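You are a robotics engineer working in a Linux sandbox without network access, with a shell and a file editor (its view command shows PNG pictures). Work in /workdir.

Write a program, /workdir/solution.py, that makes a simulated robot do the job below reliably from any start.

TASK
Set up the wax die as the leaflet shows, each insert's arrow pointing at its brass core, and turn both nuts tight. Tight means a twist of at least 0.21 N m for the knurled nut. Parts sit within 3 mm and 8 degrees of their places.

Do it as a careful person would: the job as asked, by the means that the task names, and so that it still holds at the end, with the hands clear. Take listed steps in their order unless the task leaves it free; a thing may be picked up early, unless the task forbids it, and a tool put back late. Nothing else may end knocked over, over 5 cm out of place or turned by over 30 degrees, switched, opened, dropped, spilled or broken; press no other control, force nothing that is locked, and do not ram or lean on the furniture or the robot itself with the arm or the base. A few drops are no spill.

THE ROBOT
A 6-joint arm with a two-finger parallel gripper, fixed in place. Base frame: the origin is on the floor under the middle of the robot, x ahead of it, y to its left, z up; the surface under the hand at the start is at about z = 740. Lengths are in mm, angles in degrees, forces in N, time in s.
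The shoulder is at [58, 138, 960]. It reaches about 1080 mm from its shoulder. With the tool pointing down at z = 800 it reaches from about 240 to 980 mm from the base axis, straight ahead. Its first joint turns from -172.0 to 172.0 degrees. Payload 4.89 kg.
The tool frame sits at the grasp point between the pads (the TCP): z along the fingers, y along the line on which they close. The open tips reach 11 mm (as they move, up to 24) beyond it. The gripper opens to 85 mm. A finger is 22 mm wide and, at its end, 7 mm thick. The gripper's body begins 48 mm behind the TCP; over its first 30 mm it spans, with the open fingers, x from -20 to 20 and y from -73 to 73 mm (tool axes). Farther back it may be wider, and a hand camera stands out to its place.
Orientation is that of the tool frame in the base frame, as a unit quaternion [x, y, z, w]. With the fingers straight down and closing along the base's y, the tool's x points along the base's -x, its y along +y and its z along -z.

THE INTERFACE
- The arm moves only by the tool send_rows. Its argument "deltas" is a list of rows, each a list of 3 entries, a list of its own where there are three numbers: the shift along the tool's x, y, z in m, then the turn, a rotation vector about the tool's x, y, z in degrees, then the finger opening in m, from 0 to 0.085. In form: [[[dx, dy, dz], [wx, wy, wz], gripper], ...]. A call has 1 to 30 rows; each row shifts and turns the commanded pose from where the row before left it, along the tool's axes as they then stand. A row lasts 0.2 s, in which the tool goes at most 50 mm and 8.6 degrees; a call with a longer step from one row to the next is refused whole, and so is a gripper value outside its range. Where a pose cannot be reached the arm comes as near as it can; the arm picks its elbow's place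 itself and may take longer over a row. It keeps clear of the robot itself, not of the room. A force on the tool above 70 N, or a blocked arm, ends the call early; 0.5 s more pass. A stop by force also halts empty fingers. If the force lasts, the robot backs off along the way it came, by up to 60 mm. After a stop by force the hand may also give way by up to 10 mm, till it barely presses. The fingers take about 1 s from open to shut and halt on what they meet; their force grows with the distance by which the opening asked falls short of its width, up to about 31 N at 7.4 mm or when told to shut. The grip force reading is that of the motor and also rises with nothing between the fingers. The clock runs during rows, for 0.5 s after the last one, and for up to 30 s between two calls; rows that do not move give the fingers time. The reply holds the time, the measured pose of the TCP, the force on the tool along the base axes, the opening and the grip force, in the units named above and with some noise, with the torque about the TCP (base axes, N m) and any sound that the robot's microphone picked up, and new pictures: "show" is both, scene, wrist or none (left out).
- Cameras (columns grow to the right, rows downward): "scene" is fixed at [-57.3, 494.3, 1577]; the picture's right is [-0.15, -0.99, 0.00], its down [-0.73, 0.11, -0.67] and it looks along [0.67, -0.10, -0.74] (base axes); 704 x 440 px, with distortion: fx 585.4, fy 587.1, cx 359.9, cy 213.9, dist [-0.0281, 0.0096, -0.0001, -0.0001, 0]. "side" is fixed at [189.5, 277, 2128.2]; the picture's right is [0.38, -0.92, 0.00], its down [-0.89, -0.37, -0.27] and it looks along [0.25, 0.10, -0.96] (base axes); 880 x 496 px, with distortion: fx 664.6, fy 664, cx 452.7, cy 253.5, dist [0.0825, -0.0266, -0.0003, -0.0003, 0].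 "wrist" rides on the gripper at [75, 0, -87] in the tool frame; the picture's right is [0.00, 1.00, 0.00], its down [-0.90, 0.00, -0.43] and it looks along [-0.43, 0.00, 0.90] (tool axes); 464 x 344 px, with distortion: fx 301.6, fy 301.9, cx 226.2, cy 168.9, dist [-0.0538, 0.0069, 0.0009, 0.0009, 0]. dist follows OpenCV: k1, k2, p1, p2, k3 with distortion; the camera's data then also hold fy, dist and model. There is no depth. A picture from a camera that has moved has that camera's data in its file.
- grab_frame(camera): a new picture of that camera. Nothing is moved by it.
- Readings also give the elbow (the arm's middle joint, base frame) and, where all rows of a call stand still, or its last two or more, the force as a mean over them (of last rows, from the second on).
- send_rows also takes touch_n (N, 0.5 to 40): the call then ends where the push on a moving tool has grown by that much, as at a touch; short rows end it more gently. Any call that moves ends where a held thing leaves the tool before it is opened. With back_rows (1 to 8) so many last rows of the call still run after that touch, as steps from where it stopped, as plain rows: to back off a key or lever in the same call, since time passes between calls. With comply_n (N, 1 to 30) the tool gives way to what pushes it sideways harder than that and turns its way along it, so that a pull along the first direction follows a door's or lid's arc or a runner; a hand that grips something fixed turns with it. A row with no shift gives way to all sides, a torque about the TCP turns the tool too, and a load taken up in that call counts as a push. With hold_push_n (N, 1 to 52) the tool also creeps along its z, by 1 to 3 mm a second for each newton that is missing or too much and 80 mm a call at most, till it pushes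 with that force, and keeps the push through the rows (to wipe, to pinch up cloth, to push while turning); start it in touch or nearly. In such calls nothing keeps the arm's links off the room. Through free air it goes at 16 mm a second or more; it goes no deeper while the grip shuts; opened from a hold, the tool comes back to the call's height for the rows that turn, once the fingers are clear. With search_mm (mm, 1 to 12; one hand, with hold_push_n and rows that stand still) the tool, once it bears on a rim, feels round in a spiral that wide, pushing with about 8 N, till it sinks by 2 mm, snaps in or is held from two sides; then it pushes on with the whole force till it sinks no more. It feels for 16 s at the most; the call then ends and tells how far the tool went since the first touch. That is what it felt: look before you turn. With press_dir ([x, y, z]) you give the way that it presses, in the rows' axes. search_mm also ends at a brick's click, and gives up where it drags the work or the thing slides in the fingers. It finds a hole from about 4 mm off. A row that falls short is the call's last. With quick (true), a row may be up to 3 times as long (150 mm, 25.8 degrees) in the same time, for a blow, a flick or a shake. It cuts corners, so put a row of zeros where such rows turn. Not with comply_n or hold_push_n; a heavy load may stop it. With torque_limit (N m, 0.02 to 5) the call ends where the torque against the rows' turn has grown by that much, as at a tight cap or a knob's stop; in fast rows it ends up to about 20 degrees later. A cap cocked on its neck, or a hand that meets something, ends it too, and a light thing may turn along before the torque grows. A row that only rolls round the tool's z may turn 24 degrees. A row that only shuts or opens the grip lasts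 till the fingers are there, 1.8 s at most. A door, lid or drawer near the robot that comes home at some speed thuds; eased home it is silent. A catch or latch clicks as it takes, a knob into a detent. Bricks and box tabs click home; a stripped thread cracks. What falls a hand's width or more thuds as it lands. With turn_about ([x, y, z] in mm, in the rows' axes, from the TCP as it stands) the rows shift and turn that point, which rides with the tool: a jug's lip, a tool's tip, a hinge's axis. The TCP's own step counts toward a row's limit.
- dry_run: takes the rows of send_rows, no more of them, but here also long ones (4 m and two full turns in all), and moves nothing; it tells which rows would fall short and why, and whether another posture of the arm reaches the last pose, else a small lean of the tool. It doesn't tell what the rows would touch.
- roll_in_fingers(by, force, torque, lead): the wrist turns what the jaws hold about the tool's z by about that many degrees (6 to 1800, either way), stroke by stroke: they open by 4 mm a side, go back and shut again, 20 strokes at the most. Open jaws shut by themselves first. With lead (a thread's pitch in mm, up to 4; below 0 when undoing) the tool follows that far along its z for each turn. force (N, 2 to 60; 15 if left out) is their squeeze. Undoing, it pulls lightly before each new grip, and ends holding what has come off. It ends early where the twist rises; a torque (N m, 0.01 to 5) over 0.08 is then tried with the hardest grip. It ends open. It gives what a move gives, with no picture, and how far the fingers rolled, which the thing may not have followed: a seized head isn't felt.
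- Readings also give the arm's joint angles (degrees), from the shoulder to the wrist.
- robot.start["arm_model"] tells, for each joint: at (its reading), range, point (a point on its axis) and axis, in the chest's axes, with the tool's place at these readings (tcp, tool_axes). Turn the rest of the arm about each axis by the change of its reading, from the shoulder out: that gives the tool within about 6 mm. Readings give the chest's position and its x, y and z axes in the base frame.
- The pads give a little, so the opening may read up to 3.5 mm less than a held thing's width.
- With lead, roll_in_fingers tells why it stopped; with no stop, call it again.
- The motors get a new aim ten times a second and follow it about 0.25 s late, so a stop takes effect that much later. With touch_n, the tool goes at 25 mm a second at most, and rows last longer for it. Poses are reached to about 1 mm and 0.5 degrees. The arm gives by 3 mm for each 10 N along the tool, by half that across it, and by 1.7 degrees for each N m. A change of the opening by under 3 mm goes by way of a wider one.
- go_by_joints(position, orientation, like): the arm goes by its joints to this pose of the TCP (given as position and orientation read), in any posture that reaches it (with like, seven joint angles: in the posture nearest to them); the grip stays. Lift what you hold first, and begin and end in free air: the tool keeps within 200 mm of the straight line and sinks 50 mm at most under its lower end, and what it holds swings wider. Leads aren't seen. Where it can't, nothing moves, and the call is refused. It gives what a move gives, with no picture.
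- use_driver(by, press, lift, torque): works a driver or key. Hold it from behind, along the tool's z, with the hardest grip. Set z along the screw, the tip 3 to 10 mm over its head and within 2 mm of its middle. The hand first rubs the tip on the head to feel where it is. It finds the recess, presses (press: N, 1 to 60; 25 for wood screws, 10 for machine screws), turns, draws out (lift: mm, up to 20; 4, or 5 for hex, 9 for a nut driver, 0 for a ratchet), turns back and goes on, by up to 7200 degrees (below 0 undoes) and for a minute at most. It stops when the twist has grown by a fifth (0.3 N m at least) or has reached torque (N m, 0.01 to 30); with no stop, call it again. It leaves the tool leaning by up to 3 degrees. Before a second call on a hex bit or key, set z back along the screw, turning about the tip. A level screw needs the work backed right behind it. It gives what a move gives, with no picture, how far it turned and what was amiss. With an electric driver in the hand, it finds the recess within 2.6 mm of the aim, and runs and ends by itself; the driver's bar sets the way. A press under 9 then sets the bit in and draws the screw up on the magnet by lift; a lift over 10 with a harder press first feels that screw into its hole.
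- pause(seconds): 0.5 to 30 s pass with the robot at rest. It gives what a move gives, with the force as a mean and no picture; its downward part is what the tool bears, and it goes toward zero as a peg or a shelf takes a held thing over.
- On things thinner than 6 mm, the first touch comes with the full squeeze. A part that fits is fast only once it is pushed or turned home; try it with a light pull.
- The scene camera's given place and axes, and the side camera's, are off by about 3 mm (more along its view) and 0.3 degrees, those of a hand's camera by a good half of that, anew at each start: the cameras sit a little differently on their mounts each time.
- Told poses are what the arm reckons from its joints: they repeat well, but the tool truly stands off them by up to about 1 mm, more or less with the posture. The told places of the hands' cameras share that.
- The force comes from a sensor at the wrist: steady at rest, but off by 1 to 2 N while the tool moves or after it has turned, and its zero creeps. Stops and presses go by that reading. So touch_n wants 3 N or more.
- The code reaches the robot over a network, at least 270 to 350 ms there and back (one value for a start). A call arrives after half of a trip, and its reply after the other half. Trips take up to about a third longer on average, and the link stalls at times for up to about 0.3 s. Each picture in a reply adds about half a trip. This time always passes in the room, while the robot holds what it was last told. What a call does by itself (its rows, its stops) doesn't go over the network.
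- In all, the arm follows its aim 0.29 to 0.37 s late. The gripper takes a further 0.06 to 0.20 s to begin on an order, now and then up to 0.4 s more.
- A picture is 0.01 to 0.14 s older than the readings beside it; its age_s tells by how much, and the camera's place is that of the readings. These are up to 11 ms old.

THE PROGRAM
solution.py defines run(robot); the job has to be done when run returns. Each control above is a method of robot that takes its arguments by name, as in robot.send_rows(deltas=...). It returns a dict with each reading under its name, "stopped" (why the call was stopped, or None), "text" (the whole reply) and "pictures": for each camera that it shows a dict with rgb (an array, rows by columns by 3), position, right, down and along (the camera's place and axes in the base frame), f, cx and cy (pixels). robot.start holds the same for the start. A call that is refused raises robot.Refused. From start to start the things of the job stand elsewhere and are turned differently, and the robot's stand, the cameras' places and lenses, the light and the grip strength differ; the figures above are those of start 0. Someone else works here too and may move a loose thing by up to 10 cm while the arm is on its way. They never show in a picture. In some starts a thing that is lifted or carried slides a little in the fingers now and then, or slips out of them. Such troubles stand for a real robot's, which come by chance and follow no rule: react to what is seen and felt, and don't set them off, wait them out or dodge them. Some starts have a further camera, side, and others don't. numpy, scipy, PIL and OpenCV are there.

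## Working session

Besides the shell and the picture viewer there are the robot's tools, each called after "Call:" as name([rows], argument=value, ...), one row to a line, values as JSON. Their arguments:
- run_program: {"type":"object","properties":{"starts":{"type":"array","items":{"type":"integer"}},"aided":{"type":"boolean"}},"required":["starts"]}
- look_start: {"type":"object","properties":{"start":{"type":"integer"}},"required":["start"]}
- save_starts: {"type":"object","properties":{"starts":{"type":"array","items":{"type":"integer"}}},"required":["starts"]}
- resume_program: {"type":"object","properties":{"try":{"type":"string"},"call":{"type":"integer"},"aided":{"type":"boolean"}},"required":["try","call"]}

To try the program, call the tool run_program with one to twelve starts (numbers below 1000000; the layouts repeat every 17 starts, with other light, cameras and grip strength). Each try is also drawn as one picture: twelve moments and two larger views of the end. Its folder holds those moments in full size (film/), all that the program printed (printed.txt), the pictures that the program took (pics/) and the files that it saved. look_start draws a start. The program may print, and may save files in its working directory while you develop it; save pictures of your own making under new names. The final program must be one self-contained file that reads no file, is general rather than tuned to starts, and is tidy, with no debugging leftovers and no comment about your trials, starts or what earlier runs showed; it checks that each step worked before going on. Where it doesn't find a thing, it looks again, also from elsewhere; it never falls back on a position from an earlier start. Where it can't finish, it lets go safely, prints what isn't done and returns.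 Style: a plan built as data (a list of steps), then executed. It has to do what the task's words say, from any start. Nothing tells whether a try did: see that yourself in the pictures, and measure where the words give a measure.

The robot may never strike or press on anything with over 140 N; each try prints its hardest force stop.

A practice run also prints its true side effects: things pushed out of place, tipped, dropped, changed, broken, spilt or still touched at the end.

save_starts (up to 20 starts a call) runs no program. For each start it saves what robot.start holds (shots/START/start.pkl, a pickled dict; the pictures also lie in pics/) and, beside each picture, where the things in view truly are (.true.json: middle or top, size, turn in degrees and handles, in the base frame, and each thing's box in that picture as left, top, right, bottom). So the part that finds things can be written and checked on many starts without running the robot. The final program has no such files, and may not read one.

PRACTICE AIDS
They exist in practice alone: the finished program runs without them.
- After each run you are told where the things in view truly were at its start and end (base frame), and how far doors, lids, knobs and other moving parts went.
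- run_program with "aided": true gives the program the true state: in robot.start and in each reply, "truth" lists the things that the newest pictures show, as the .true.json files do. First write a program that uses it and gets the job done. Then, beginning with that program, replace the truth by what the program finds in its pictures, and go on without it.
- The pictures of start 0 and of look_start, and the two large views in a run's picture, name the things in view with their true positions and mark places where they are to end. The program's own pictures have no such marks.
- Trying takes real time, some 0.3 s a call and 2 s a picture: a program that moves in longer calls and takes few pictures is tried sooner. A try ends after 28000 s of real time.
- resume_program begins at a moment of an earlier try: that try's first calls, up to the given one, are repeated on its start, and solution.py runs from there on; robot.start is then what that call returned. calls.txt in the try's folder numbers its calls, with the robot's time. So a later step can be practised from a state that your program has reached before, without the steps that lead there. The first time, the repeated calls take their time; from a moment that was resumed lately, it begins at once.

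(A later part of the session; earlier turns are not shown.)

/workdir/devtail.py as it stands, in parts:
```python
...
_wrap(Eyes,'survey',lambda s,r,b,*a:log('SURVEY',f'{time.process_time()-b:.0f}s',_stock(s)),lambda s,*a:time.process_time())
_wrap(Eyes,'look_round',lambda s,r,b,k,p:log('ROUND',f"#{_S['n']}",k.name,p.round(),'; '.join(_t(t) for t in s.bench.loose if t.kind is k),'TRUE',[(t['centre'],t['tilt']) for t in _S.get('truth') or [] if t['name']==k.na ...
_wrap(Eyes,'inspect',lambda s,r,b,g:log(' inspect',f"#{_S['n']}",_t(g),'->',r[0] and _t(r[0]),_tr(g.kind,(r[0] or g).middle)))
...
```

```bash
cd /workdir && cat src/70_job.py; cat ed.py
```

```text
# ---------------------------------------------------------------- handling the parts

TIGHT = 0.21                # N m
WELL_TIGHT = 0.3
THREAD_PITCH = 1.25


@dataclass(frozen=True)
class Seat:
    """Where a part belongs. Heights count from the face of the lower die half."""
    kind: Kind
    place: tuple            # along and across the die
    mouth: float            # height at which the part's foot begins to engage
    foot: float             # height of its foot when it is home
    sunk: float = 0.0       # length of it that is then hidden
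    thread: float = 0.0     # length of the last stretch, over which it has to be screwed
    yaws: tuple = tuple(range(0, 360, 10))


class Fitter:
    """Carries out the steps of the plan."""

    def __init__(self, robot):
        self.robot = robot
        self.arm = Arm(robot)
        self.eyes = Eyes(robot, self.arm)
        self.held = None    # the part in the hand, posed in the tool frame
        self.grasp = None   # how it was taken

    @property
    def bench(self):
        return self.eyes.bench

    def homes(self, seat):
        """The poses in which a part sits properly in its seat."""
        die = self.bench.die.pose
        if seat.kind is BUSH:
            half = next(part for part in self.bench.fitted if part.kind is UPPER_HALF)
            die = shifted(die, (half.middle - die[:3, 3]) * (1, 1, 0))
        middle = (*seat.place, DIE.height / 2 + seat.foot + seat.kind.height / 2)
        return [die @ pose_of(middle, turn(yaw * EZ)) for yaw in seat.yaws]

    def carried(self):
        return self.held.moved_to(self.arm.pose @ self.held.pose)

    def hand_over(self, pose, height):
        """The hand pose that holds the part some way above a pose."""
        return shifted(pose, height * EZ) @ inv(self.held.pose)

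    def has_hold(self, width):
        return -4.5 < self.arm.reading["opening"] - width < 2.5

    def check_grip(self):
        if not self.has_hold(self.grasp.width):
            raise Trouble(f"the {self.held.kind.name} isn't in the fingers as it should be")

    def carry_to(self, hand):
        self.arm.move_freely(*self.bench.route(hand, self.held.skin(10)), pace=30, still=2)
        self.check_grip()

    def let_go(self):
        """Opens the fingers a little and takes them straight up, clear of everything on the mat."""
        arm = self.arm
        if arm.opening == 0:
            arm.grip(arm.reading["opening"] + 6, still=4)
        self.held = None
        lowest = apply(arm.pose, hand_points(round(arm.opening)))[:, 2].min()
        if lowest < CRUISE_Z:
            arm.move(shifted(arm.pose, (CRUISE_Z - lowest) * EZ), pace=6, still=0)

    def free_spot(self):
        """A spot on the mat that a fresh look shows to be empty."""
        taken = []
        for spot in self.bench.free_spots():
            if len(taken) < 8 and all(np.linalg.norm(spot - other) > 70 for other in taken):
                view = self.eyes.look_at(spot, distance=220, slant=20)
                if (view.read(view.maps["mat"], spot + Solid((90, 90, 0)).skin(3)) > 0.3).mean() > 0.985:
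                    return spot
                taken.append(spot)
        raise Trouble("there is no free spot on the mat")

    def pick_up(self, grasp, views):
        arm, bench, part = self.arm, self.bench, grasp.part
        top = max(solid.corners()[:, 2].max() for solid in part.solids())
        above = shifted(grasp.hand, (top + 12 - apply(grasp.hand, hand_points(grasp.width))[:, 2].min()) * EZ)
        arm.opening = grasp.opening
        arm.move_freely(*bench.route(shifted(above, 15 * EZ)), still=3)
        others = solids_of(bench.scenery(part.kind))
        if edge_support(part, [self.eyes.snap()], others) < 0.45 * edge_support(part, views, others):
            raise Trouble(f"the {part.kind.name} has moved")
        arm.move_freely(above, pace=5, still=0, touch_n=6)
        arm.settle(above, 20 * EZ)
        close_to_floor = grasp.gap < 2.5
        if arm.lower(arm.pose[2, 3] - grasp.hand[2, 3] - 4 * close_to_floor, 3, 5):
            raise Trouble(f"the fingers met something on the way down to the {part.kind.name}")
        if close_to_floor and arm.lower(4 + grasp.gap + 3, 0.5, 3):
            arm.lift(1)
        arm.grip(0, still=4)
        self.held, self.grasp = Thing(part.kind, inv(arm.pose) @ part.pose), grasp
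        self.held.pose[1, 3] = 0
        bench.forget(part)
        self.check_grip()
        arm.lift(part.sunk + 6, 4)

    def look_at_held(self):
        """Measures anew how the part hangs between the pads; it may have slid."""
        view, hand, part = self.eyes.snap(), self.arm.pose, self.carried()
        pads = apply(hand, 18 * EZ)

        def trial(sag, aside, tip):
            slide = pose_of(pads - sag * EZ + aside * hand[:3, 0], turn(tip * hand[:3, 1])) @ pose_of(-pads)
            seen = fit(part.moved_to(slide @ part.pose), [view], (0.6, 0.25, 1.2, 0.3, 1, 0.3), (2, 1.2, 0.8),
                       axes=hand[:3, :3])
            seen.score = edge_support(seen, [view]) - sag / 60 - abs(aside) / 25 - abs(tip) / 100
            return seen

        sags = range(0, 11, 2)
        best = best_scored(trial(sag, 0, 0) for sag in sags)
        if best.score < 0.6:
            best = best_scored(trial(*slide) for slide in product(sags, (0, -3, 3), (0, -7, 7, -14, 14)))
        self.held = best.moved_to(inv(hand) @ best.pose)

    def stand(self, pose):
        """Sets the held part down on the mat in the given pose."""
        self.carry_to(self.hand_over(pose, 16))
        self.arm.lower(24, 0.8, 3)
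        self.check_grip()
        self.bench.note(Thing(self.held.kind, pose, score=1.0))
        self.let_go()

    def put_aside(self):
        part = self.carried()
        for righting, spot in product((swing(part.pose[:3, 2], EZ), 0 * EZ), self.bench.free_spots()[:5]):
            placing = self.bench.placing(self.held.pose, self.grasp.width, resting_poses(part, righting, spot))
            if placing:
                return self.stand(placing[1] @ self.held.pose)
        raise Trouble("there is no room on the mat")

    def fetch(self, seat):
        """Takes up a part for a seat. One that is awkward to get at, or in the way, first goes to a free spot."""
        bench, homes = self.bench, self.homes(seat)

        def urgency(part):
            on_die = clearance(part.middle[None], bench.die.solids()) < 20
            return -part.score - on_die - (bench.direct_grasp(part, homes) is not None) / 4

        for _ in range(6):
            part, views = self.eyes.find(seat.kind, urgency)
            grasp = bench.direct_grasp(part, homes) or bench.staging_grasp(part, self.free_spot())
            for neighbour in list(bench.loose):
                if grasp is None and neighbour is not part and apart(neighbour.pose, part.pose) < 70:
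                    neighbour, views = self.eyes.inspect(neighbour)
                    grasp = neighbour and bench.staging_grasp(neighbour, self.free_spot())
            if grasp is None:
                raise Trouble(f"the {seat.kind.name} can't be gripped where it is")
            self.pick_up(grasp, views)
            if grasp.stand is None:
                return
            self.stand(grasp.stand)
        raise Trouble(f"the {seat.kind.name} won't stand upright")

    def engage(self, seat):
        """Lowers the held part into its seat, or as far as its thread."""
        arm = self.arm
        placing = self.bench.placing(self.held.pose, self.grasp.width, self.homes(seat), least=-1.5)
        if placing is None:
            raise Trouble(f"there is no room for the fingers at the seat of the {seat.kind.name}")
        home, travel = placing[1] @ self.held.pose, seat.mouth - seat.foot

        def proud():
            self.check_grip()
            return self.carried().middle[2] - home[2, 3] - seat.thread

        for search in (2, 3, 4):
            self.carry_to(self.hand_over(home, travel + 16))
            height = arm.pose[2, 3]
            self.look_at_held()
            arm.settle(self.hand_over(home, travel + 6), apply(self.held.pose, -seat.kind.height / 2 * EZ))
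            arm.lower(proud() + 6, 1.0, 6)
            if proud() > 5:
                arm.move(still=10, hold_push_n=9, search_mm=search)
            if proud() < 5:
                return
            arm.lift(height - arm.pose[2, 3], 4)
        raise Trouble(f"the {seat.kind.name} won't go in")

    def run_down(self, degrees):
        """Spins the nut between the fingers down its stud, by an angle or until it bears."""
        arm, self.held = self.arm, None
        while degrees > 20:
            arm.reading = self.robot.roll_in_fingers(by=min(degrees, 1800), force=25, torque=TIGHT, lead=THREAD_PITCH)
            arm.opening = arm.reading["opening"]
            degrees -= max(arm.reading["fingers rolled"], 200)
            if arm.reading["stopped"]:
                return

    def seated(self, seat):
        """The part as a fresh look shows it in its seat, or None."""
        home = self.homes(seat)[0]
        expected = Thing(seat.kind, home, seat.sunk)
        others = self.bench.die.solids() + [solid for part in self.bench.fitted for solid in part.solids()
                                            if part.kind is not seat.kind or apart(part.pose, home) > 5]
        for swerves in ((-40, 40), (-75, 0, 75)):
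            views = [self.eyes.look_at(home[:3, 3], swerve, 190, 28) for swerve in swerves]
            trials = [fit(expected.moved_to(shifted(home, rise * EZ)), views, (1, 1, 4, 1, 1, 2), (4, 3, 2, 1), others)
                      for rise in {0, seat.thread}]
            for trial in trials:
                trial.score = edge_support(trial, views, others) + top_colour(trial, views) / 4
            part = best_scored(trials)
            if seat.kind is INSERT:
                part = with_arrow(part, views)
            error = inv(home) @ part.pose
            error[2, 3] -= np.clip(error[2, 3], 0, seat.thread)
            if part.score > 0.7 and np.linalg.norm(error[:3, 3]) < 2.5 and np.linalg.norm(rotvec_of(error[:3, :3])) < 6:
                return part
            if part.score < 0.5:
                break
        return None

    def recover(self):
        """Frees the hand after a mishap: sets down what it holds, or looks for what it has lost.

        Tells whether a lost part has been found again.
        """
        if self.held:
            self.arm.move(still=5)
            if self.has_hold(self.grasp.width):
                try:
                    self.put_aside()
                except Trouble as trouble:
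                    print(f"While setting it aside, {trouble}")
        lost = self.held and self.carried()
        self.let_go()
        if lost:
            self.eyes.look_round(lost.kind, self.grasp.part.middle, lost.middle)
        return bool(lost) and not self.bench.lacks(lost.kind)

    def get_ready(self):
        self.eyes.find_die()
        self.eyes.survey(self.eyes.calibrate())

    def fit_part(self, seat):
        """Brings a part into its seat and sees that it is there."""
        setbacks = 0
        for _ in range(14):
            try:
                self.fetch(seat)
                self.engage(seat)
                if seat.thread:
                    self.run_down(360 * seat.thread / THREAD_PITCH)
                self.let_go()
                setbacks += 1
            except Missing:
                raise
            except Trouble as trouble:
                print(f"Trying again: {trouble}")
                setbacks += not self.recover()
            part = self.seated(seat)
            if part:
                self.bench.note_fitted(part)
                return
            if setbacks == 2:
                setbacks = 0
                self.eyes.survey()
        raise Trouble(f"the {seat.kind.name} could not be fitted")

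    def wrench(self, nut):
        """One stroke on a nut with the hardest grip; gives the highest twist that it bore.

        The wrist's reading drifts as the hand turns, so it is first taken empty at both ends of the stroke.
        """
        arm, stroke, step = self.arm, 72, 3
        place = nut.middle + (NUT.height / 2 - 10 + tip_reach(NUT.size[0])) * EZ
        start, end = (pose_of(place, hand_rotation(self.bench.facing + side * stroke / 2)) for side in (1, -1))
        arm.opening = NUT.size[0] + 10
        if apart(arm.pose, nut.pose) > 3 or arm.pose[2, 3] > place[2] + 10:
            arm.move_freely(*self.bench.route(shifted(end, 25 * EZ)), still=3)
            arm.move_freely(end, pace=3, still=0, touch_n=6)
        empty = []
        for hand in (end, start):
            arm.move_freely(hand)
            empty.append(np.mean([arm.roll(0) for _ in range(2)]))
        arm.settle(start)
        arm.grip(0, still=4)
        twists, highest = [0.0], 0.0
        for drift in np.linspace(empty[1], empty[0], stroke // step + 1)[1:]:
            if highest >= WELL_TIGHT or not self.has_hold(NUT.size[0]):
                break
            twists.append(arm.roll(step) - drift)
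            highest = max(highest, np.mean(twists[-2:]))
        arm.grip(NUT.size[0] + 10, still=4)
        return highest

    def tighten(self, seat):
        """Turns a nut until it is well tight, or until it is tight and the pads can give it no more."""
        home = self.homes(seat)[0]
        nut = min(self.bench.fitted, key=lambda part: apart(part.pose, home))
        twists = []
        for _ in range(14):
            twists.append(self.wrench(nut))
            if twists[-1] >= WELL_TIGHT or sum(twist >= TIGHT for twist in twists) >= 4:
                break
            if twists[-1] < 0.08:
                self.run_down(360)
                nut.pose[2, 3] = max(home[2, 3], nut.middle[2] - THREAD_PITCH)
        self.let_go()
        if max(twists) < TIGHT:
            raise Trouble(f"the nut took only {max(twists):.2f} N m")
        print(f"Nut tightened to {max(twists):.2f} N m")

    def check_over(self, *seats):
        for seat in seats:
            part = self.seated(seat)
            if part is None or part.middle[2] > self.homes(seat)[0][2, 3] + 2.5:
                raise Trouble(f"a {seat.kind.name} is not seen in its place")

    def withdraw(self):
        """Leaves the hand empty, open and well above the bench."""
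        self.recover()
        self.arm.opening = 85.0
        if self.bench:
            rest = apply(self.bench.die.pose, (0, -200, 250))
            self.arm.move_freely(*self.bench.route(pose_of(rest, hand_rotation(self.bench.facing))))


# ---------------------------------------------------------------- the plan

CORE_SEATS = [Seat(CORE, (x, 0), mouth=0, foot=-14, sunk=14) for x in (-25, 25)]
INSERT_SEATS = [Seat(INSERT, (-25, -18.25), mouth=0, foot=-14, sunk=14, yaws=(0,)),
                Seat(INSERT, (25, 18.25), mouth=0, foot=-14, sunk=14, yaws=(180,))]
DOWEL_SEATS = [Seat(DOWEL, place, mouth=0, foot=-14, sunk=14) for place in ((-47, 16), (47, -16))]
HALF_SEAT = Seat(UPPER_HALF, (0, 0), mouth=34, foot=0, yaws=(0, 180))
BUSH_SEAT = Seat(BUSH, (0, 0), mouth=16, foot=4, sunk=12)
NUT_SEATS = [Seat(NUT, (x, 0), mouth=34, foot=16, thread=7.5) for x in (-68, 68)]

PLAN = [
    ("measure the die and find the parts", Fitter.get_ready),
    ("fit the first ring core", Fitter.fit_part, CORE_SEATS[0]),
    ("fit the second ring core", Fitter.fit_part, CORE_SEATS[1]),
    ("fit the first head insert", Fitter.fit_part, INSERT_SEATS[0]),
    ("fit the second head insert", Fitter.fit_part, INSERT_SEATS[1]),
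    ("fit the first guide dowel", Fitter.fit_part, DOWEL_SEATS[0]),
    ("fit the second guide dowel", Fitter.fit_part, DOWEL_SEATS[1]),
    ("fit the upper die half", Fitter.fit_part, HALF_SEAT),
    ("fit the nozzle bush", Fitter.fit_part, BUSH_SEAT),
    ("screw on the first nut", Fitter.fit_part, NUT_SEATS[0]),
    ("screw on the second nut", Fitter.fit_part, NUT_SEATS[1]),
    ("turn the first nut tight", Fitter.tighten, NUT_SEATS[0]),
    ("turn the second nut tight", Fitter.tighten, NUT_SEATS[1]),
    ("check the finished die", Fitter.check_over, HALF_SEAT, BUSH_SEAT, *NUT_SEATS),
]


def run(robot):
    fitter = Fitter(robot)
    for index, (_, action, *seats) in enumerate(PLAN):
        try:
            action(fitter, *seats)
        except (Trouble, robot.Refused) as trouble:
            print(f"Stopping: {trouble}. Not done: {'; '.join(title for title, *_ in PLAN[index:])}.")
            break
    else:
        print("The wax die is set up and both nuts are tight.")
    try:
        fitter.withdraw()
    except (Trouble, robot.Refused) as trouble:
        print(f"The hand could not be taken away: {trouble}")
def sub(path,a,b):
    path='/workdir/'+path; s=open(path).read(); assert s.count(a)==1,(path,s.count(a),a); open(path,'w').write(s.replace(a,b))
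def between(path,a,b,new):
    path='/workdir/'+path; s=open(path).read(); i=s.index(a); j=s.index(b,i) if b else len(s); open(path,'w').write(s[:i]+new+s[j:])
G,S,V,A,B,E,J=['src/'+n for n in('10_geometry.py','20_shapes.py','30_vision.py','40_arm.py','50_bench.py','60_eyes.py','70_job.py')]
```

```bash
cd /workdir && sed -i 's/lambda s,r,b,k,p:log/lambda s,r,b,k,p,*_:log/' devtail.py && ./build.sh dev x_drop.py && cat rec.py t19.py t23.py dev.py t8.py | head -150
```

```text
from dev import *
def load(path,keep=None):
    D=pickle.load(open(path+'/rec.pkl','rb')); cam=Camera(D['cast'],D['mount']); V=[]
    for r in D['rec'][:keep]:
        T=r['told']
        pic=dict(rgb=cv2.imdecode(r['rgb'],1),right=T[:3,0],down=T[:3,1],along=T[:3,2],position=T[:3,3],f=r['focus'][0],fy=r['focus'][1],cx=r['centre'][0],cy=r['centre'][1],dist=r['dist'])
        v=View(pic,cam,[s.at(r['tool']) for s in hand_solids(r['opening'])[:6]]); v.r=r; V.append(v)
    return D,V
def thing(d): return Thing(KINDS[d[0]],d[1],d[2],d[3])
from t15 import *
def state(B,v): B.fitted=[thing(t) for t in v.r['fitted']]; B.loose=[thing(t) for t in v.r['loose']]
def setup(run):
    D,V=load(run); F,E,B=offline(D,V); B.mat=Mat(V[:16],B.die.middle,B.obstacles()); return D,V,F,E,B
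if __name__=='__main__':
  for run,kind,a,b in(('013_start0',UPPER_HALF,203,217),('013_start1',DOWEL,167,179),('013_start1',INSERT,105,111),('013_start44',NUT,290,301)):
    D,V,F,E,B=setup('runs/'+run); vs=[v for v in V if a<=v.r['n']<=b and 'look_round' in v.r['who']]; state(B,vs[0])
    t=time.time(); E.take_stock(vs,[kind]); print(run,len(vs),f'{time.time()-t:.0f}s',[T(t) for t in B.loose if t.kind is kind],[T(t) for t in sorted(E.hints,key=lambda t:-t.score)[:3]],[(t['centre'],t['tilt']) for t in vs[0].r['truth'] if t['name']==kind.name])
  vs=[v for v in V if 307<=v.r['n']<=311]
  for w in (standing,tumbled): print(T(E.make_out(NUT,np.array([740,177,748.]),vs,[w])))
from t19 import *
D,V,F,E,B=setup('runs/013_start44')
ins=[v for v in V if 'inspect' in v.r['who']]
import re
L=[l for l in open('runs/013_start44/log.txt') if l.startswith(' inspect')]
prev=0
prev=280
for l in L[12:26]:
    n=int(re.search(r'#(\d+)',l).group(1)); vs=[v for v in ins if prev<v.r['n']<=n]; prev=n
    name,p=re.search(r'#\d+ (\w+)\[(.*?)\]',l).groups(); kind=[k for k in KINDS.values() if k.name.endswith(name)][0]
    state(B,vs[0]); t=time.time(); f=E.make_out(kind,np.array(p.split(),float),vs,(standing,tumbled,askew)); print(T(f),f'{time.time()-t:.0f}s',l.split('->')[1][:52])
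    if 0:
        B.loose=[x for x in B.loose if x.kind is not NUT]; B.note(f); t=time.time(); g=B.staging_grasp(f,B.free_spots()[0]); print('stage',time.time()-t,g and (yaw_and_lean(g.hand[:3,:3]),g.cost,angle(g.stand[:3,2],EZ)))
        f=f.moved_to(g.stand);B.loose=[x for x in B.loose if x.kind is not NUT]; B.note(f); t=time.time(); g=B.staging_grasp(f,B.free_spots()[3]); print('stage',time.time()-t,g and (yaw_and_lean(g.hand[:3,:3]),g.cost,angle(g.stand[:3,2],EZ)))
import glob,pickle,time,sys
for f in sorted(glob.glob('/workdir/src/*.py')): exec(compile(open(f).read(),f,'exec'))
from mont import mont,save
np.set_printoptions(suppress=True,precision=2,linewidth=200)
KINDS={k.name:k for k in (CORE,INSERT,DOWEL,BUSH,NUT,UPPER_HALF)}
def tool(r): return pose_of(r['position'],Rotation.from_quat(r['orientation']).as_matrix())
def mk(r,cam): return View(r['pictures']['wrist'],cam,[s.at(tool(r)) for s in hand_solids(r['opening'])[:6]])
def overlay(th,v,n=90,k=3,others=()):
    u=v.project(th.middle); im=cv2.resize(cv2.getRectSubPix(v.rgb,(n,n),tuple(u)),None,fx=k,fy=k,interpolation=cv2.INTER_CUBIC)
    im=(255*(im/255.)**.75).astype(np.uint8)
    p,f,a,w,d=match_edges(th,v,1,others)
    for q,ww in zip(v.project(apply(th.pose,p)),w):
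        if ww>0:
            x,y=np.round((q-u+n/2)*k-.5).astype(int)
            if 0<=x<n*k and 0<=y<n*k: im[y:y+2,x:x+2]=(255,0,255)
    return im
def calib(D):
    cam=Camera(); vs=[mk(r,cam) for r in D['calib']+D['survey'][5:7]]
    sc,p=find_pattern(vs[:1],DIE_PATTERN,np.arange(-55,-35,2),D['die'][:3,3],200)
    die=fit(Thing(DIE,shifted(p,15*EZ)),vs[:1],(5,5,2,.1,.1,3),(6,4,2,1),top_only=True)
    die.pose[2,3]=755
    die=fit(die,vs,(5,5,.3,.15,.15,3),(4,3,2,1,.8),top_only=True,camera=cam)
    pts=die.on_top(np.array(list(product(range(-60,61,5),range(-20,21,5)))))
    cam.cast=np.median(np.vstack([v.read(v.tint(),pts) for v in vs[:7]]),0)
    return cam,die,sc
from rec import *
import cProfile,pstats
class FakeRobot:
    def __init__(s,start): s.start=start
def offline(D,V):
    R=FakeRobot(D['start']); F=Fitter(R); E=F.eyes; E.wrist=V[0].camera
    E.bench=Bench(F.arm,Thing(DIE,D['die']),D['leaflet'])
    if D['block'] is not None: E.bench.block=Thing(BLOCK,D['block'])
    return F,E,E.bench
def T(th): return f"{th.kind.name.split()[-1]}{th.middle.round(1)} t{th.tilt:.0f} s{th.score:.2f}"
if __name__=='__main__':
    D,V=load(sys.argv[1]); F,E,B=offline(D,V)
    it=iter(V[7:16]); E.look_at=lambda *a,**k:next(it)
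    t=time.time(); len(sys.argv)>2 and E.survey(V[:7]); print(time.time()-t)
    print([T(t) for t in B.loose],[T(t) for t in E.hints][:8],len(B.clutter))
    S=[v for v in V if 'seated' in v.r['who']]
    for i,st in enumerate(PLAN):
        out=[]
        for j in (i,i-1,i-2):
            if j<0: continue
            B.fitted=[thing(t) for t in S[2*i].r['fitted']]
            vs=S[2*j:2*j+2]; seat=F.seats(st)[0]
            part = Thing(st.kind, seat, 12 if st.kind is BUSH else max(0.0, -st.foot))
            part = fit(part, vs, (1, 1, 4, 1, 1, 2), (4, 3, 2, 1), B.fixtures())
            out.append((round(edge_support(part,vs,B.fixtures()),2),round(float(top_colour(part,vs)),2),local(seat,part.middle).round(1)))
        print(st.title,*[f'{a} c{c} {b}' for a,c,b in out])
```

Call:
run_program(starts=[51,52], aided=true)

```text
start 51: the program ran to its end; ended at 1716 s after 613 calls; force stops 0; side effects: none; picture: runs/015_start51/film.png
truly, at the start (base frame, mm): ring core middle [504.0, 722.0, 757.0], turned -146.0 degrees; guide dowel middle [553.0, 219.0, 756.0], turned -144.0 degrees; head insert middle [438.0, 652.0, 756.0], turned 176.0 degrees; ring core middle [481.0, 690.0, 757.0], turned -31.0 degrees; guide dowel middle [610.0, 270.0, 756.0], turned -115.0 degrees; head insert middle [648.0, 512.0, 756.0], turned 101.0 degrees; upper die half middle [461.0, 334.0, 748.0], turned -34.0 degrees; nozzle bush middle [586.0, 522.0, 752.0], turned -120.0 degrees; knurled nut middle [571.0, 148.0, 748.0], turned 65.0 degrees; knurled nut middle [794.0, 136.0, 748.0], turned 61.0 degrees
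truly, at the end (base frame, mm): ring core middle [601.0, 410.0, 773.0], turned -151.0 degrees; guide dowel middle [579.0, 416.0, 774.0], turned 114.0 degrees; head insert middle [588.0, 397.0, 772.0], turned 134.0 degrees; ring core middle [636.0, 375.0, 773.0], turned -104.0 degrees; guide dowel middle [584.0, 180.0, 744.0], turned 145.0 degrees; head insert middle [659.0, 380.0, 784.0], turned -88.0 degrees; upper die half middle [569.0, 323.0, 748.0], turned 141.0 degrees; nozzle bush middle [586.0, 522.0, 752.0], turned -120.0 degrees; knurled nut middle [571.0, 148.0, 748.0], turned 65.0 degrees; knurled nut middle [794.0, 136.0, 748.0], turned 61.0 degrees; parts block middle [481.0, 559.0, 749.0], turned -45.0 degrees
FAILED fit the second head insert dev: no survey
FAILED fit the first guide dowel dev: no survey
FAILED fit the second guide dowel dev: no survey
FAILED fit the upper die half dev: no survey
Stopping: dev: no survey. Not done: fit the upper die half; fit the nozzle bush; screw on the first nut; screw on the second nut.
real 1315 cpu 421

start 52: the program ran to its end; ended at 2656 s after 877 calls; force stops 0; side effects: none; picture: runs/015_start52/film.png
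truly, at the start (base frame, mm): ring core middle [541.0, 605.0, 757.0], turned -71.0 degrees; guide dowel middle [369.0, 302.0, 756.0], turned -3.0 degrees; head insert middle [400.0, 539.0, 756.0], turned 100.0 degrees; ring core middle [621.0, 473.0, 757.0], turned 79.0 degrees; guide dowel middle [431.0, 633.0, 756.0], turned -127.0 degrees; head insert middle [691.0, 430.0, 756.0], turned 149.0 degrees; upper die half middle [537.0, 275.0, 748.0], turned -48.0 degrees; nozzle bush middle [718.0, 392.0, 752.0], turned -65.0 degrees; knurled nut middle [723.0, -29.0, 748.0], turned 52.0 degrees; knurled nut middle [745.0, 204.0, 748.0], turned -19.0 degrees
truly, at the end (base frame, mm): ring core middle [601.0, 340.0, 773.0], turned -76.0 degrees; guide dowel middle [597.0, 367.0, 772.0], turned -125.0 degrees; head insert middle [649.0, 317.0, 772.0], turned -46.0 degrees; ring core middle [636.0, 304.0, 773.0], turned 138.0 degrees; guide dowel middle [570.0, 228.0, 744.0], turned -109.0 degrees; head insert middle [588.0, 327.0, 772.0], turned 135.0 degrees; upper die half middle [565.0, 293.0, 754.0], turned -46.0 degrees; nozzle bush middle [718.0, 392.0, 752.0], turned -65.0 degrees; knurled nut middle [723.0, -29.0, 748.0], turned 52.0 degrees; knurled nut middle [745.0, 204.0, 748.0], turned -19.0 degrees; parts block middle [481.0, 488.0, 749.0], turned -45.0 degrees
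FAILED fit the second guide dowel dev: no survey
FAILED fit the upper die half dev: no survey
Stopping: dev: no survey. Not done: fit the upper die half; fit the nozzle bush; screw on the first nut; screw on the second nut.
real 2741 cpu 1258
```

```bash
cd /workdir && grep -v '^    ' runs/015_start51/log.txt | cut -c1-260 | grep -v '^ held\|^ let go' | tail -n +4 | head -120
```

```text
RESULT ok measure the die and find the parts
STEP fit the first ring core #32 cpu 45
 inspect #36 core[504.  722.2 757. ] t0.0 y-0.0 s0.81 -> core[503.9 722.5 756.7] t0.1 y0.0 s0.81 TRUE-est [ 0.1 -0.5  0.3] t0 y-146.0
 pick yaw/lean 40.0 [ 0.  0. -0.] w20 o32 gap19.7 cost0.0 
DROP #47 ring core at die [-51.  14.] [(array([-64.,  19.,  17.]), 0), (array([-308.,  112.,  -13.]), 0)]
PRINT Trying again: dev drop
ROUND #74 ring core [504. 723. 757.] core[481.3 690.5 756.9] t0.0 y0.0 s0.77; core[586.8 450.9 786.4] t0.1 y-0.0 s0.70 TRUE [([587.0, 451.0, 787.0], 0), ([481.0, 690.0, 757.0], 0)]
 seated None TRUE-est [-14.1  40.8  14. ] t0 y-156.0
 inspect #82 core[586.8 450.9 786.4] t0.1 y-0.0 s0.70 -> core[586.8 451.3 787.2] t0.1 y-0.0 s0.75 TRUE-est [ 0.2 -0.3 -0.2] t0 y-156.0
 pick yaw/lean 40.0 [-0. -0.  0.] w20 o32 gap20.2 cost0.0 
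 seated [-0.1  0.1  0.3] s1.12 TRUE-est [-0.1 -0.2 -0. ] t0 y-151.0
RESULT ok fit the first ring core
STEP fit the second ring core #99 cpu 67
 inspect #103 core[481.3 690.5 756.9] t0.0 y0.0 s0.77 -> core[481.3 690.6 757. ] t0.1 y0.0 s0.80 TRUE-est [-0.3 -0.6  0. ] t0 y-31.0
 pick yaw/lean 40.0 [ 0.  0. -0.] w20 o32 gap20.0 cost0.0 
DROP #112 ring core at die [-225.   84.] [(array([-25.,  -0.,   3.]), 0), (array([-240.,  104.,   -3.]), 71)]
PRINT Trying again: dev drop
ROUND #132 ring core [481. 691. 757.] core[522.2 635.  767.7] t90.0 y45.3 s0.67 TRUE [([601.0, 410.0, 773.0], 0), ([523.0, 636.0, 767.0], 71)]
 seated None TRUE-est [-35.4  35.2   0. ] t0 y-151.0
 inspect #146 core[522.2 635.  767.7] t90.0 y45.3 s0.67 -> core[522.6 635.7 767.7] t90.0 y10.2 s0.61 TRUE-est [ 0.4  0.3 -0.7] t71 y-50.0
 pick yaw/lean 17.0 [ 13. -43.   0.] w20 o32 gap0.7 cost15.0 STAGE
 inspect #165 core[681.6  31.7 757. ] t0.0 y-142.9 s1.00 -> core[686.   34.2 757.1] t0.0 y0.0 s0.77 TRUE-est [-0.  -0.2 -0.1] t180 y-109.0
 pick yaw/lean 40.0 [ 0.  0. -0.] w20 o32 gap20.1 cost0.0 
 seated [ 0.1  0.1 -0.2] s1.14 TRUE-est [-0.4  0.2  0. ] t180 y-104.0
RESULT ok fit the second ring core
STEP fit the first head insert #184 cpu 125
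 inspect #188 insert[648.9 512.7 755.7] t0.0 y-80.7 s0.85 -> insert[648.4 512.4 756. ] t0.0 y-81.5 s0.81 TRUE-est [-0.4 -0.4  0. ] t0 y101.0
 pick yaw/lean 9.0 [ 0.  0. -0.] w18 o30 gap20.0 cost0.3 
DROP #197 head insert at die [-25. -20.] [(array([-311.,   55.,  -14.]), 0), (array([ -8., -84., -25.]), 90)]
PRINT Trying again: dev drop
ROUND #212 head insert [648. 512. 756.] insert[437.7 652.4 755.5] t0.0 y-2.3 s0.69; insert[553.8 338.7 744.9] t90.0 y107.2 s0.77 TRUE [([438.0, 652.0, 756.0], 0), ([554.0, 339.0, 745.0], 90)]
 seated None TRUE-est [-34.2 -58.3 -27. ] t90 y106.0
 inspect #220 insert[437.7 652.4 755.5] t0.0 y-2.3 s0.69 -> insert[437.7 652.7 755.7] t0.1 y-2.7 s0.90 TRUE-est [ 0.3 -0.7  0.3] t0 y176.0
 pick yaw/lean 87.0 [ 0.  0. -0.] w18 o30 gap19.7 cost0.4 
 seated [ 0.2 -0.4 -0.3] s1.11 TRUE-est [-0.2 -0.3 -0. ] t0 y135.0
RESULT ok fit the first head insert
STEP fit the second head insert #237 cpu 133
 inspect #247 insert[553.8 338.7 744.9] t90.0 y107.2 s0.77 -> insert[554.  339.2 744.7] t89.8 y-73.1 s0.80 TRUE-est [-0.  -0.2  0.3] t90 y106.0
 pick yaw/lean 17.0 [ 0.  0. -0.] w18 o30 gap2.9 cost47.0 STAGE
 inspect #269 insert[681.6  31.7 745.1] t89.8 y-53.1 s1.00 -> insert[680.   30.9 744.8] t89.9 y125.7 s0.81 TRUE-est [0.  0.1 0.2] t90 y127.0
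 pick yaw/lean 36.0 [-26.  37.   0.] w18 o30 gap0.7 cost19.9 STAGE
PRINT Trying again: the head insert has moved
 seated None TRUE-est [-61.3   9.4   0. ] t0 y135.0
 inspect #282 insert[680.   30.9 744.8] t89.9 y125.7 s0.81 -> None TRUE-est [ 56.  -75.9   0.2] t90 y123.0
PRINT The head insert isn't where it was; looking round
ROUND #288 head insert [680.  31. 745.] insert[735.1 -45.2 745. ] t89.9 y122.1 s0.73 TRUE [([588.0, 397.0, 772.0], 0), ([736.0, -45.0, 745.0], 90)]
 inspect #298 insert[735.1 -45.2 745. ] t89.9 y122.1 s0.73 -> insert[735.4 -44.9 744.8] t89.9 y123.4 s0.78 TRUE-est [ 0.6 -0.1  0.2] t90 y123.0
 pick yaw/lean 33.0 [-25.  38.   0.] w18 o30 gap0.7 cost19.9 STAGE
 inspect #316 insert[660.4  53.  756. ] t0.0 y143.4 s1.00 -> insert[659.8  52.5 755.9] t0.0 y-36.4 s0.85 TRUE-est [0.2 0.5 0.1] t0 y143.0
 pick yaw/lean 54.0 [ 0.  0. -0.] w18 o30 gap19.9 cost0.0 
DROP #327 head insert at die [25. 20.] [(array([-25., -19.,   2.]), 0), (array([37., 20., 14.]), 48)]
PRINT Trying again: dev drop
ROUND #354 head insert [660.  52. 756.]  TRUE [([588.0, 397.0, 772.0], 0), ([659.0, 380.0, 784.0], 48)]
 seated None TRUE-est [ 9.7 -7.6 12. ] t48 y-88.0
PRINT FAILED fit the second head insert dev: no survey
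EXTRA #364 {'name': 'head insert', 'centre': [659.0, 380.0, 784.0], 'size': [18.0, 10.0, 32.0], 'yaw': -88.0, 'tilt': 48, 'foot_top_z': [769.0, 798.0]}
STEP fit the first guide dowel #374 cpu 203
 inspect #378 dowel[552.5 218.4 755.9] t0.0 y-0.0 s0.83 -> dowel[552.9 218.7 755.6] t0.0 y0.0 s0.89 TRUE-est [0.1 0.3 0.4] t0 y-144.0
 pick yaw/lean 40.0 [ 0.  0. -0.] w8 o20 gap20.6 cost0.0 
DROP #387 guide dowel at die [-47.  16.] [(array([-45., -12.,   4.]), 90), (array([ 81., -93., -14.]), 0)]
PRINT Trying again: dev drop
ROUND #408 guide dowel [553. 219. 756.] dowel[609.9 269.8 755.3] t0.0 y-0.0 s0.75; dowel[567.9 411.4 786.4] t0.1 y0.0 s0.45; dowel[578.5 416.  774. ] t90.0 y29.7 s0.87 TRUE [([579.0, 416.0, 774.0], 90), ([610.0, 270.0, 756.0], 0)]
 seated None TRUE-est [-18.  -21.1   2. ] t90 y114.0
 inspect #422 dowel[578.5 416.  774. ] t90.0 y29.7 s0.87 -> dowel[578.7 416.  773.9] t90.0 y24.4 s0.80 TRUE-est [0.3 0.  0.1] t90 y114.0
 inspect #434 dowel[567.9 411.4 786.4] t0.1 y0.0 s0.45 -> dowel[578.7 416.  774.2] t90.0 y18.1 s0.80 TRUE-est [ 0.3  0.  -0.2] t90 y114.0
PRINT Trying again: the guide dowel can't be gripped where it is
 seated None TRUE-est [-18.  -21.1   2. ] t90 y114.0
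 inspect #450 dowel[578.7 416.  774.2] t90.0 y18.1 s0.80 -> dowel[578.5 415.9 774. ] t90.0 y-154.8 s0.80 TRUE-est [ 0.5  0.1 -0. ] t90 y114.0
PRINT Trying again: the guide dowel can't be gripped where it is
 seated None TRUE-est [-18.  -21.1   2. ] t90 y114.0
PRINT FAILED fit the first guide dowel dev: no survey
EXTRA #456 {'name': 'guide dowel', 'centre': [579.0, 416.0, 774.0], 'size': [8.0, 8.0, 32.0], 'yaw': 114.0, 'tilt': 90, 'foot_top_z': [770.0, 778.0]}
EXTRA #466 {'name': 'guide dowel', 'centre': [610.0, 270.0, 756.0], 'size': [8.0, 8.0, 32.0], 'yaw': -115.0, 'tilt': 0, 'foot_top_z': [740.0, 772.0]}
STEP fit the second guide dowel #476 cpu 273
 inspect #486 dowel[578.5 415.9 774. ] t90.0 y-154.8 s0.80 -> dowel[578.8 416.  773.9] t90.0 y-150.3 s0.77 TRUE-est [0.2 0.  0.1] t90 y114.0
PRINT Trying again: the guide dowel can't be gripped where it is
 seated None TRUE-est [-30.6 -77.9 -16. ] t0 y-115.0
 inspect #502 dowel[578.8 416.  773.9] t90.0 y-150.3 s0.77 -> dowel[578.6 415.9 773.9] t90.0 y-126.0 s0.79 TRUE-est [0.4 0.1 0.1] t90 y114.0
PRINT Trying again: the guide dowel can't be gripped where it is
 seated None TRUE-est [-30.6 -77.9 -16. ] t0 y-115.0
PRINT FAILED fit the second guide dowel dev: no survey
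EXTRA #508 {'name': 'guide dowel', 'centre': [579.0, 416.0, 774.0], 'size': [8.0, 8.0, 32.0], 'yaw': 114.0, 'tilt': 90, 'foot_top_z': [770.0, 778.0]}
EXTRA #518 {'name': 'guide dowel', 'centre': [610.0, 270.0, 756.0], 'size': [8.0, 8.0, 32.0], 'yaw': -115.0, 'tilt': 0, 'foot_top_z': [740.0, 772.0]}
STEP fit the upper die half #528 cpu 289
 inspect #532 half[460.8 334.7 748.2] t0.1 y145.5 s0.96 -> half[460.8 334.3 747.7] t0.1 y145.6 s1.01 TRUE-est [ 0.2 -0.3  0.3] t0 y-34.0
 pick yaw/lean -34.0 [ 0. -0.  0.] w54 o66 gap3.7 cost1.3 
DROP #541 upper die half at die [-0. -0.] [(array([ 13., -85., -18.]), 174)]
PRINT Trying again: dev drop
ROUND #561 upper die half [461. 334. 748.] half[567.9 322.8 752.1] t6.0 y144.3 s0.55 TRUE [([568.0, 323.0, 752.0], 174)]
 seated None TRUE-est [-50.8 -69.5 -26. ] t174 y144.0
 inspect #575 half[567.9 322.8 752.1] t6.0 y144.3 s0.55 -> half[568.2 323.  752.1] t6.3 y144.3 s0.60 TRUE-est [-0.2 -0.  -0.1] t174 y144.0
 pick yaw/lean -36.0 [ 5. -4.  0.] w54 o66 gap6.9 cost4.6 
DROP #584 upper die half at die [  9. -58.] [(array([ 14., -84., -22.]), 180)]
PRINT Trying again: dev drop
ROUND #598 upper die half [568. 323. 752.] half[568.8 322.9 748. ] t0.2 y141.2 s0.54 TRUE [([569.0, 323.0, 748.0], 180)]
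 seated None TRUE-est [-49.8 -69.5 -30. ] t180 y141.0
PRINT FAILED fit the upper die half dev: no survey
EXTRA #602 {'name': 'upper die half', 'centre': [569.0, 323.0, 748.0], 'size': [164.0, 54.0, 16.0], 'yaw': 141.0, 'tilt': 180, 'foot_top_z': [740.0, 756.0]}
PRINT Stopping: dev: no survey. Not done: fit the upper die half; fit the nozzle bush; screw on the first nut; screw on the second nut.
```

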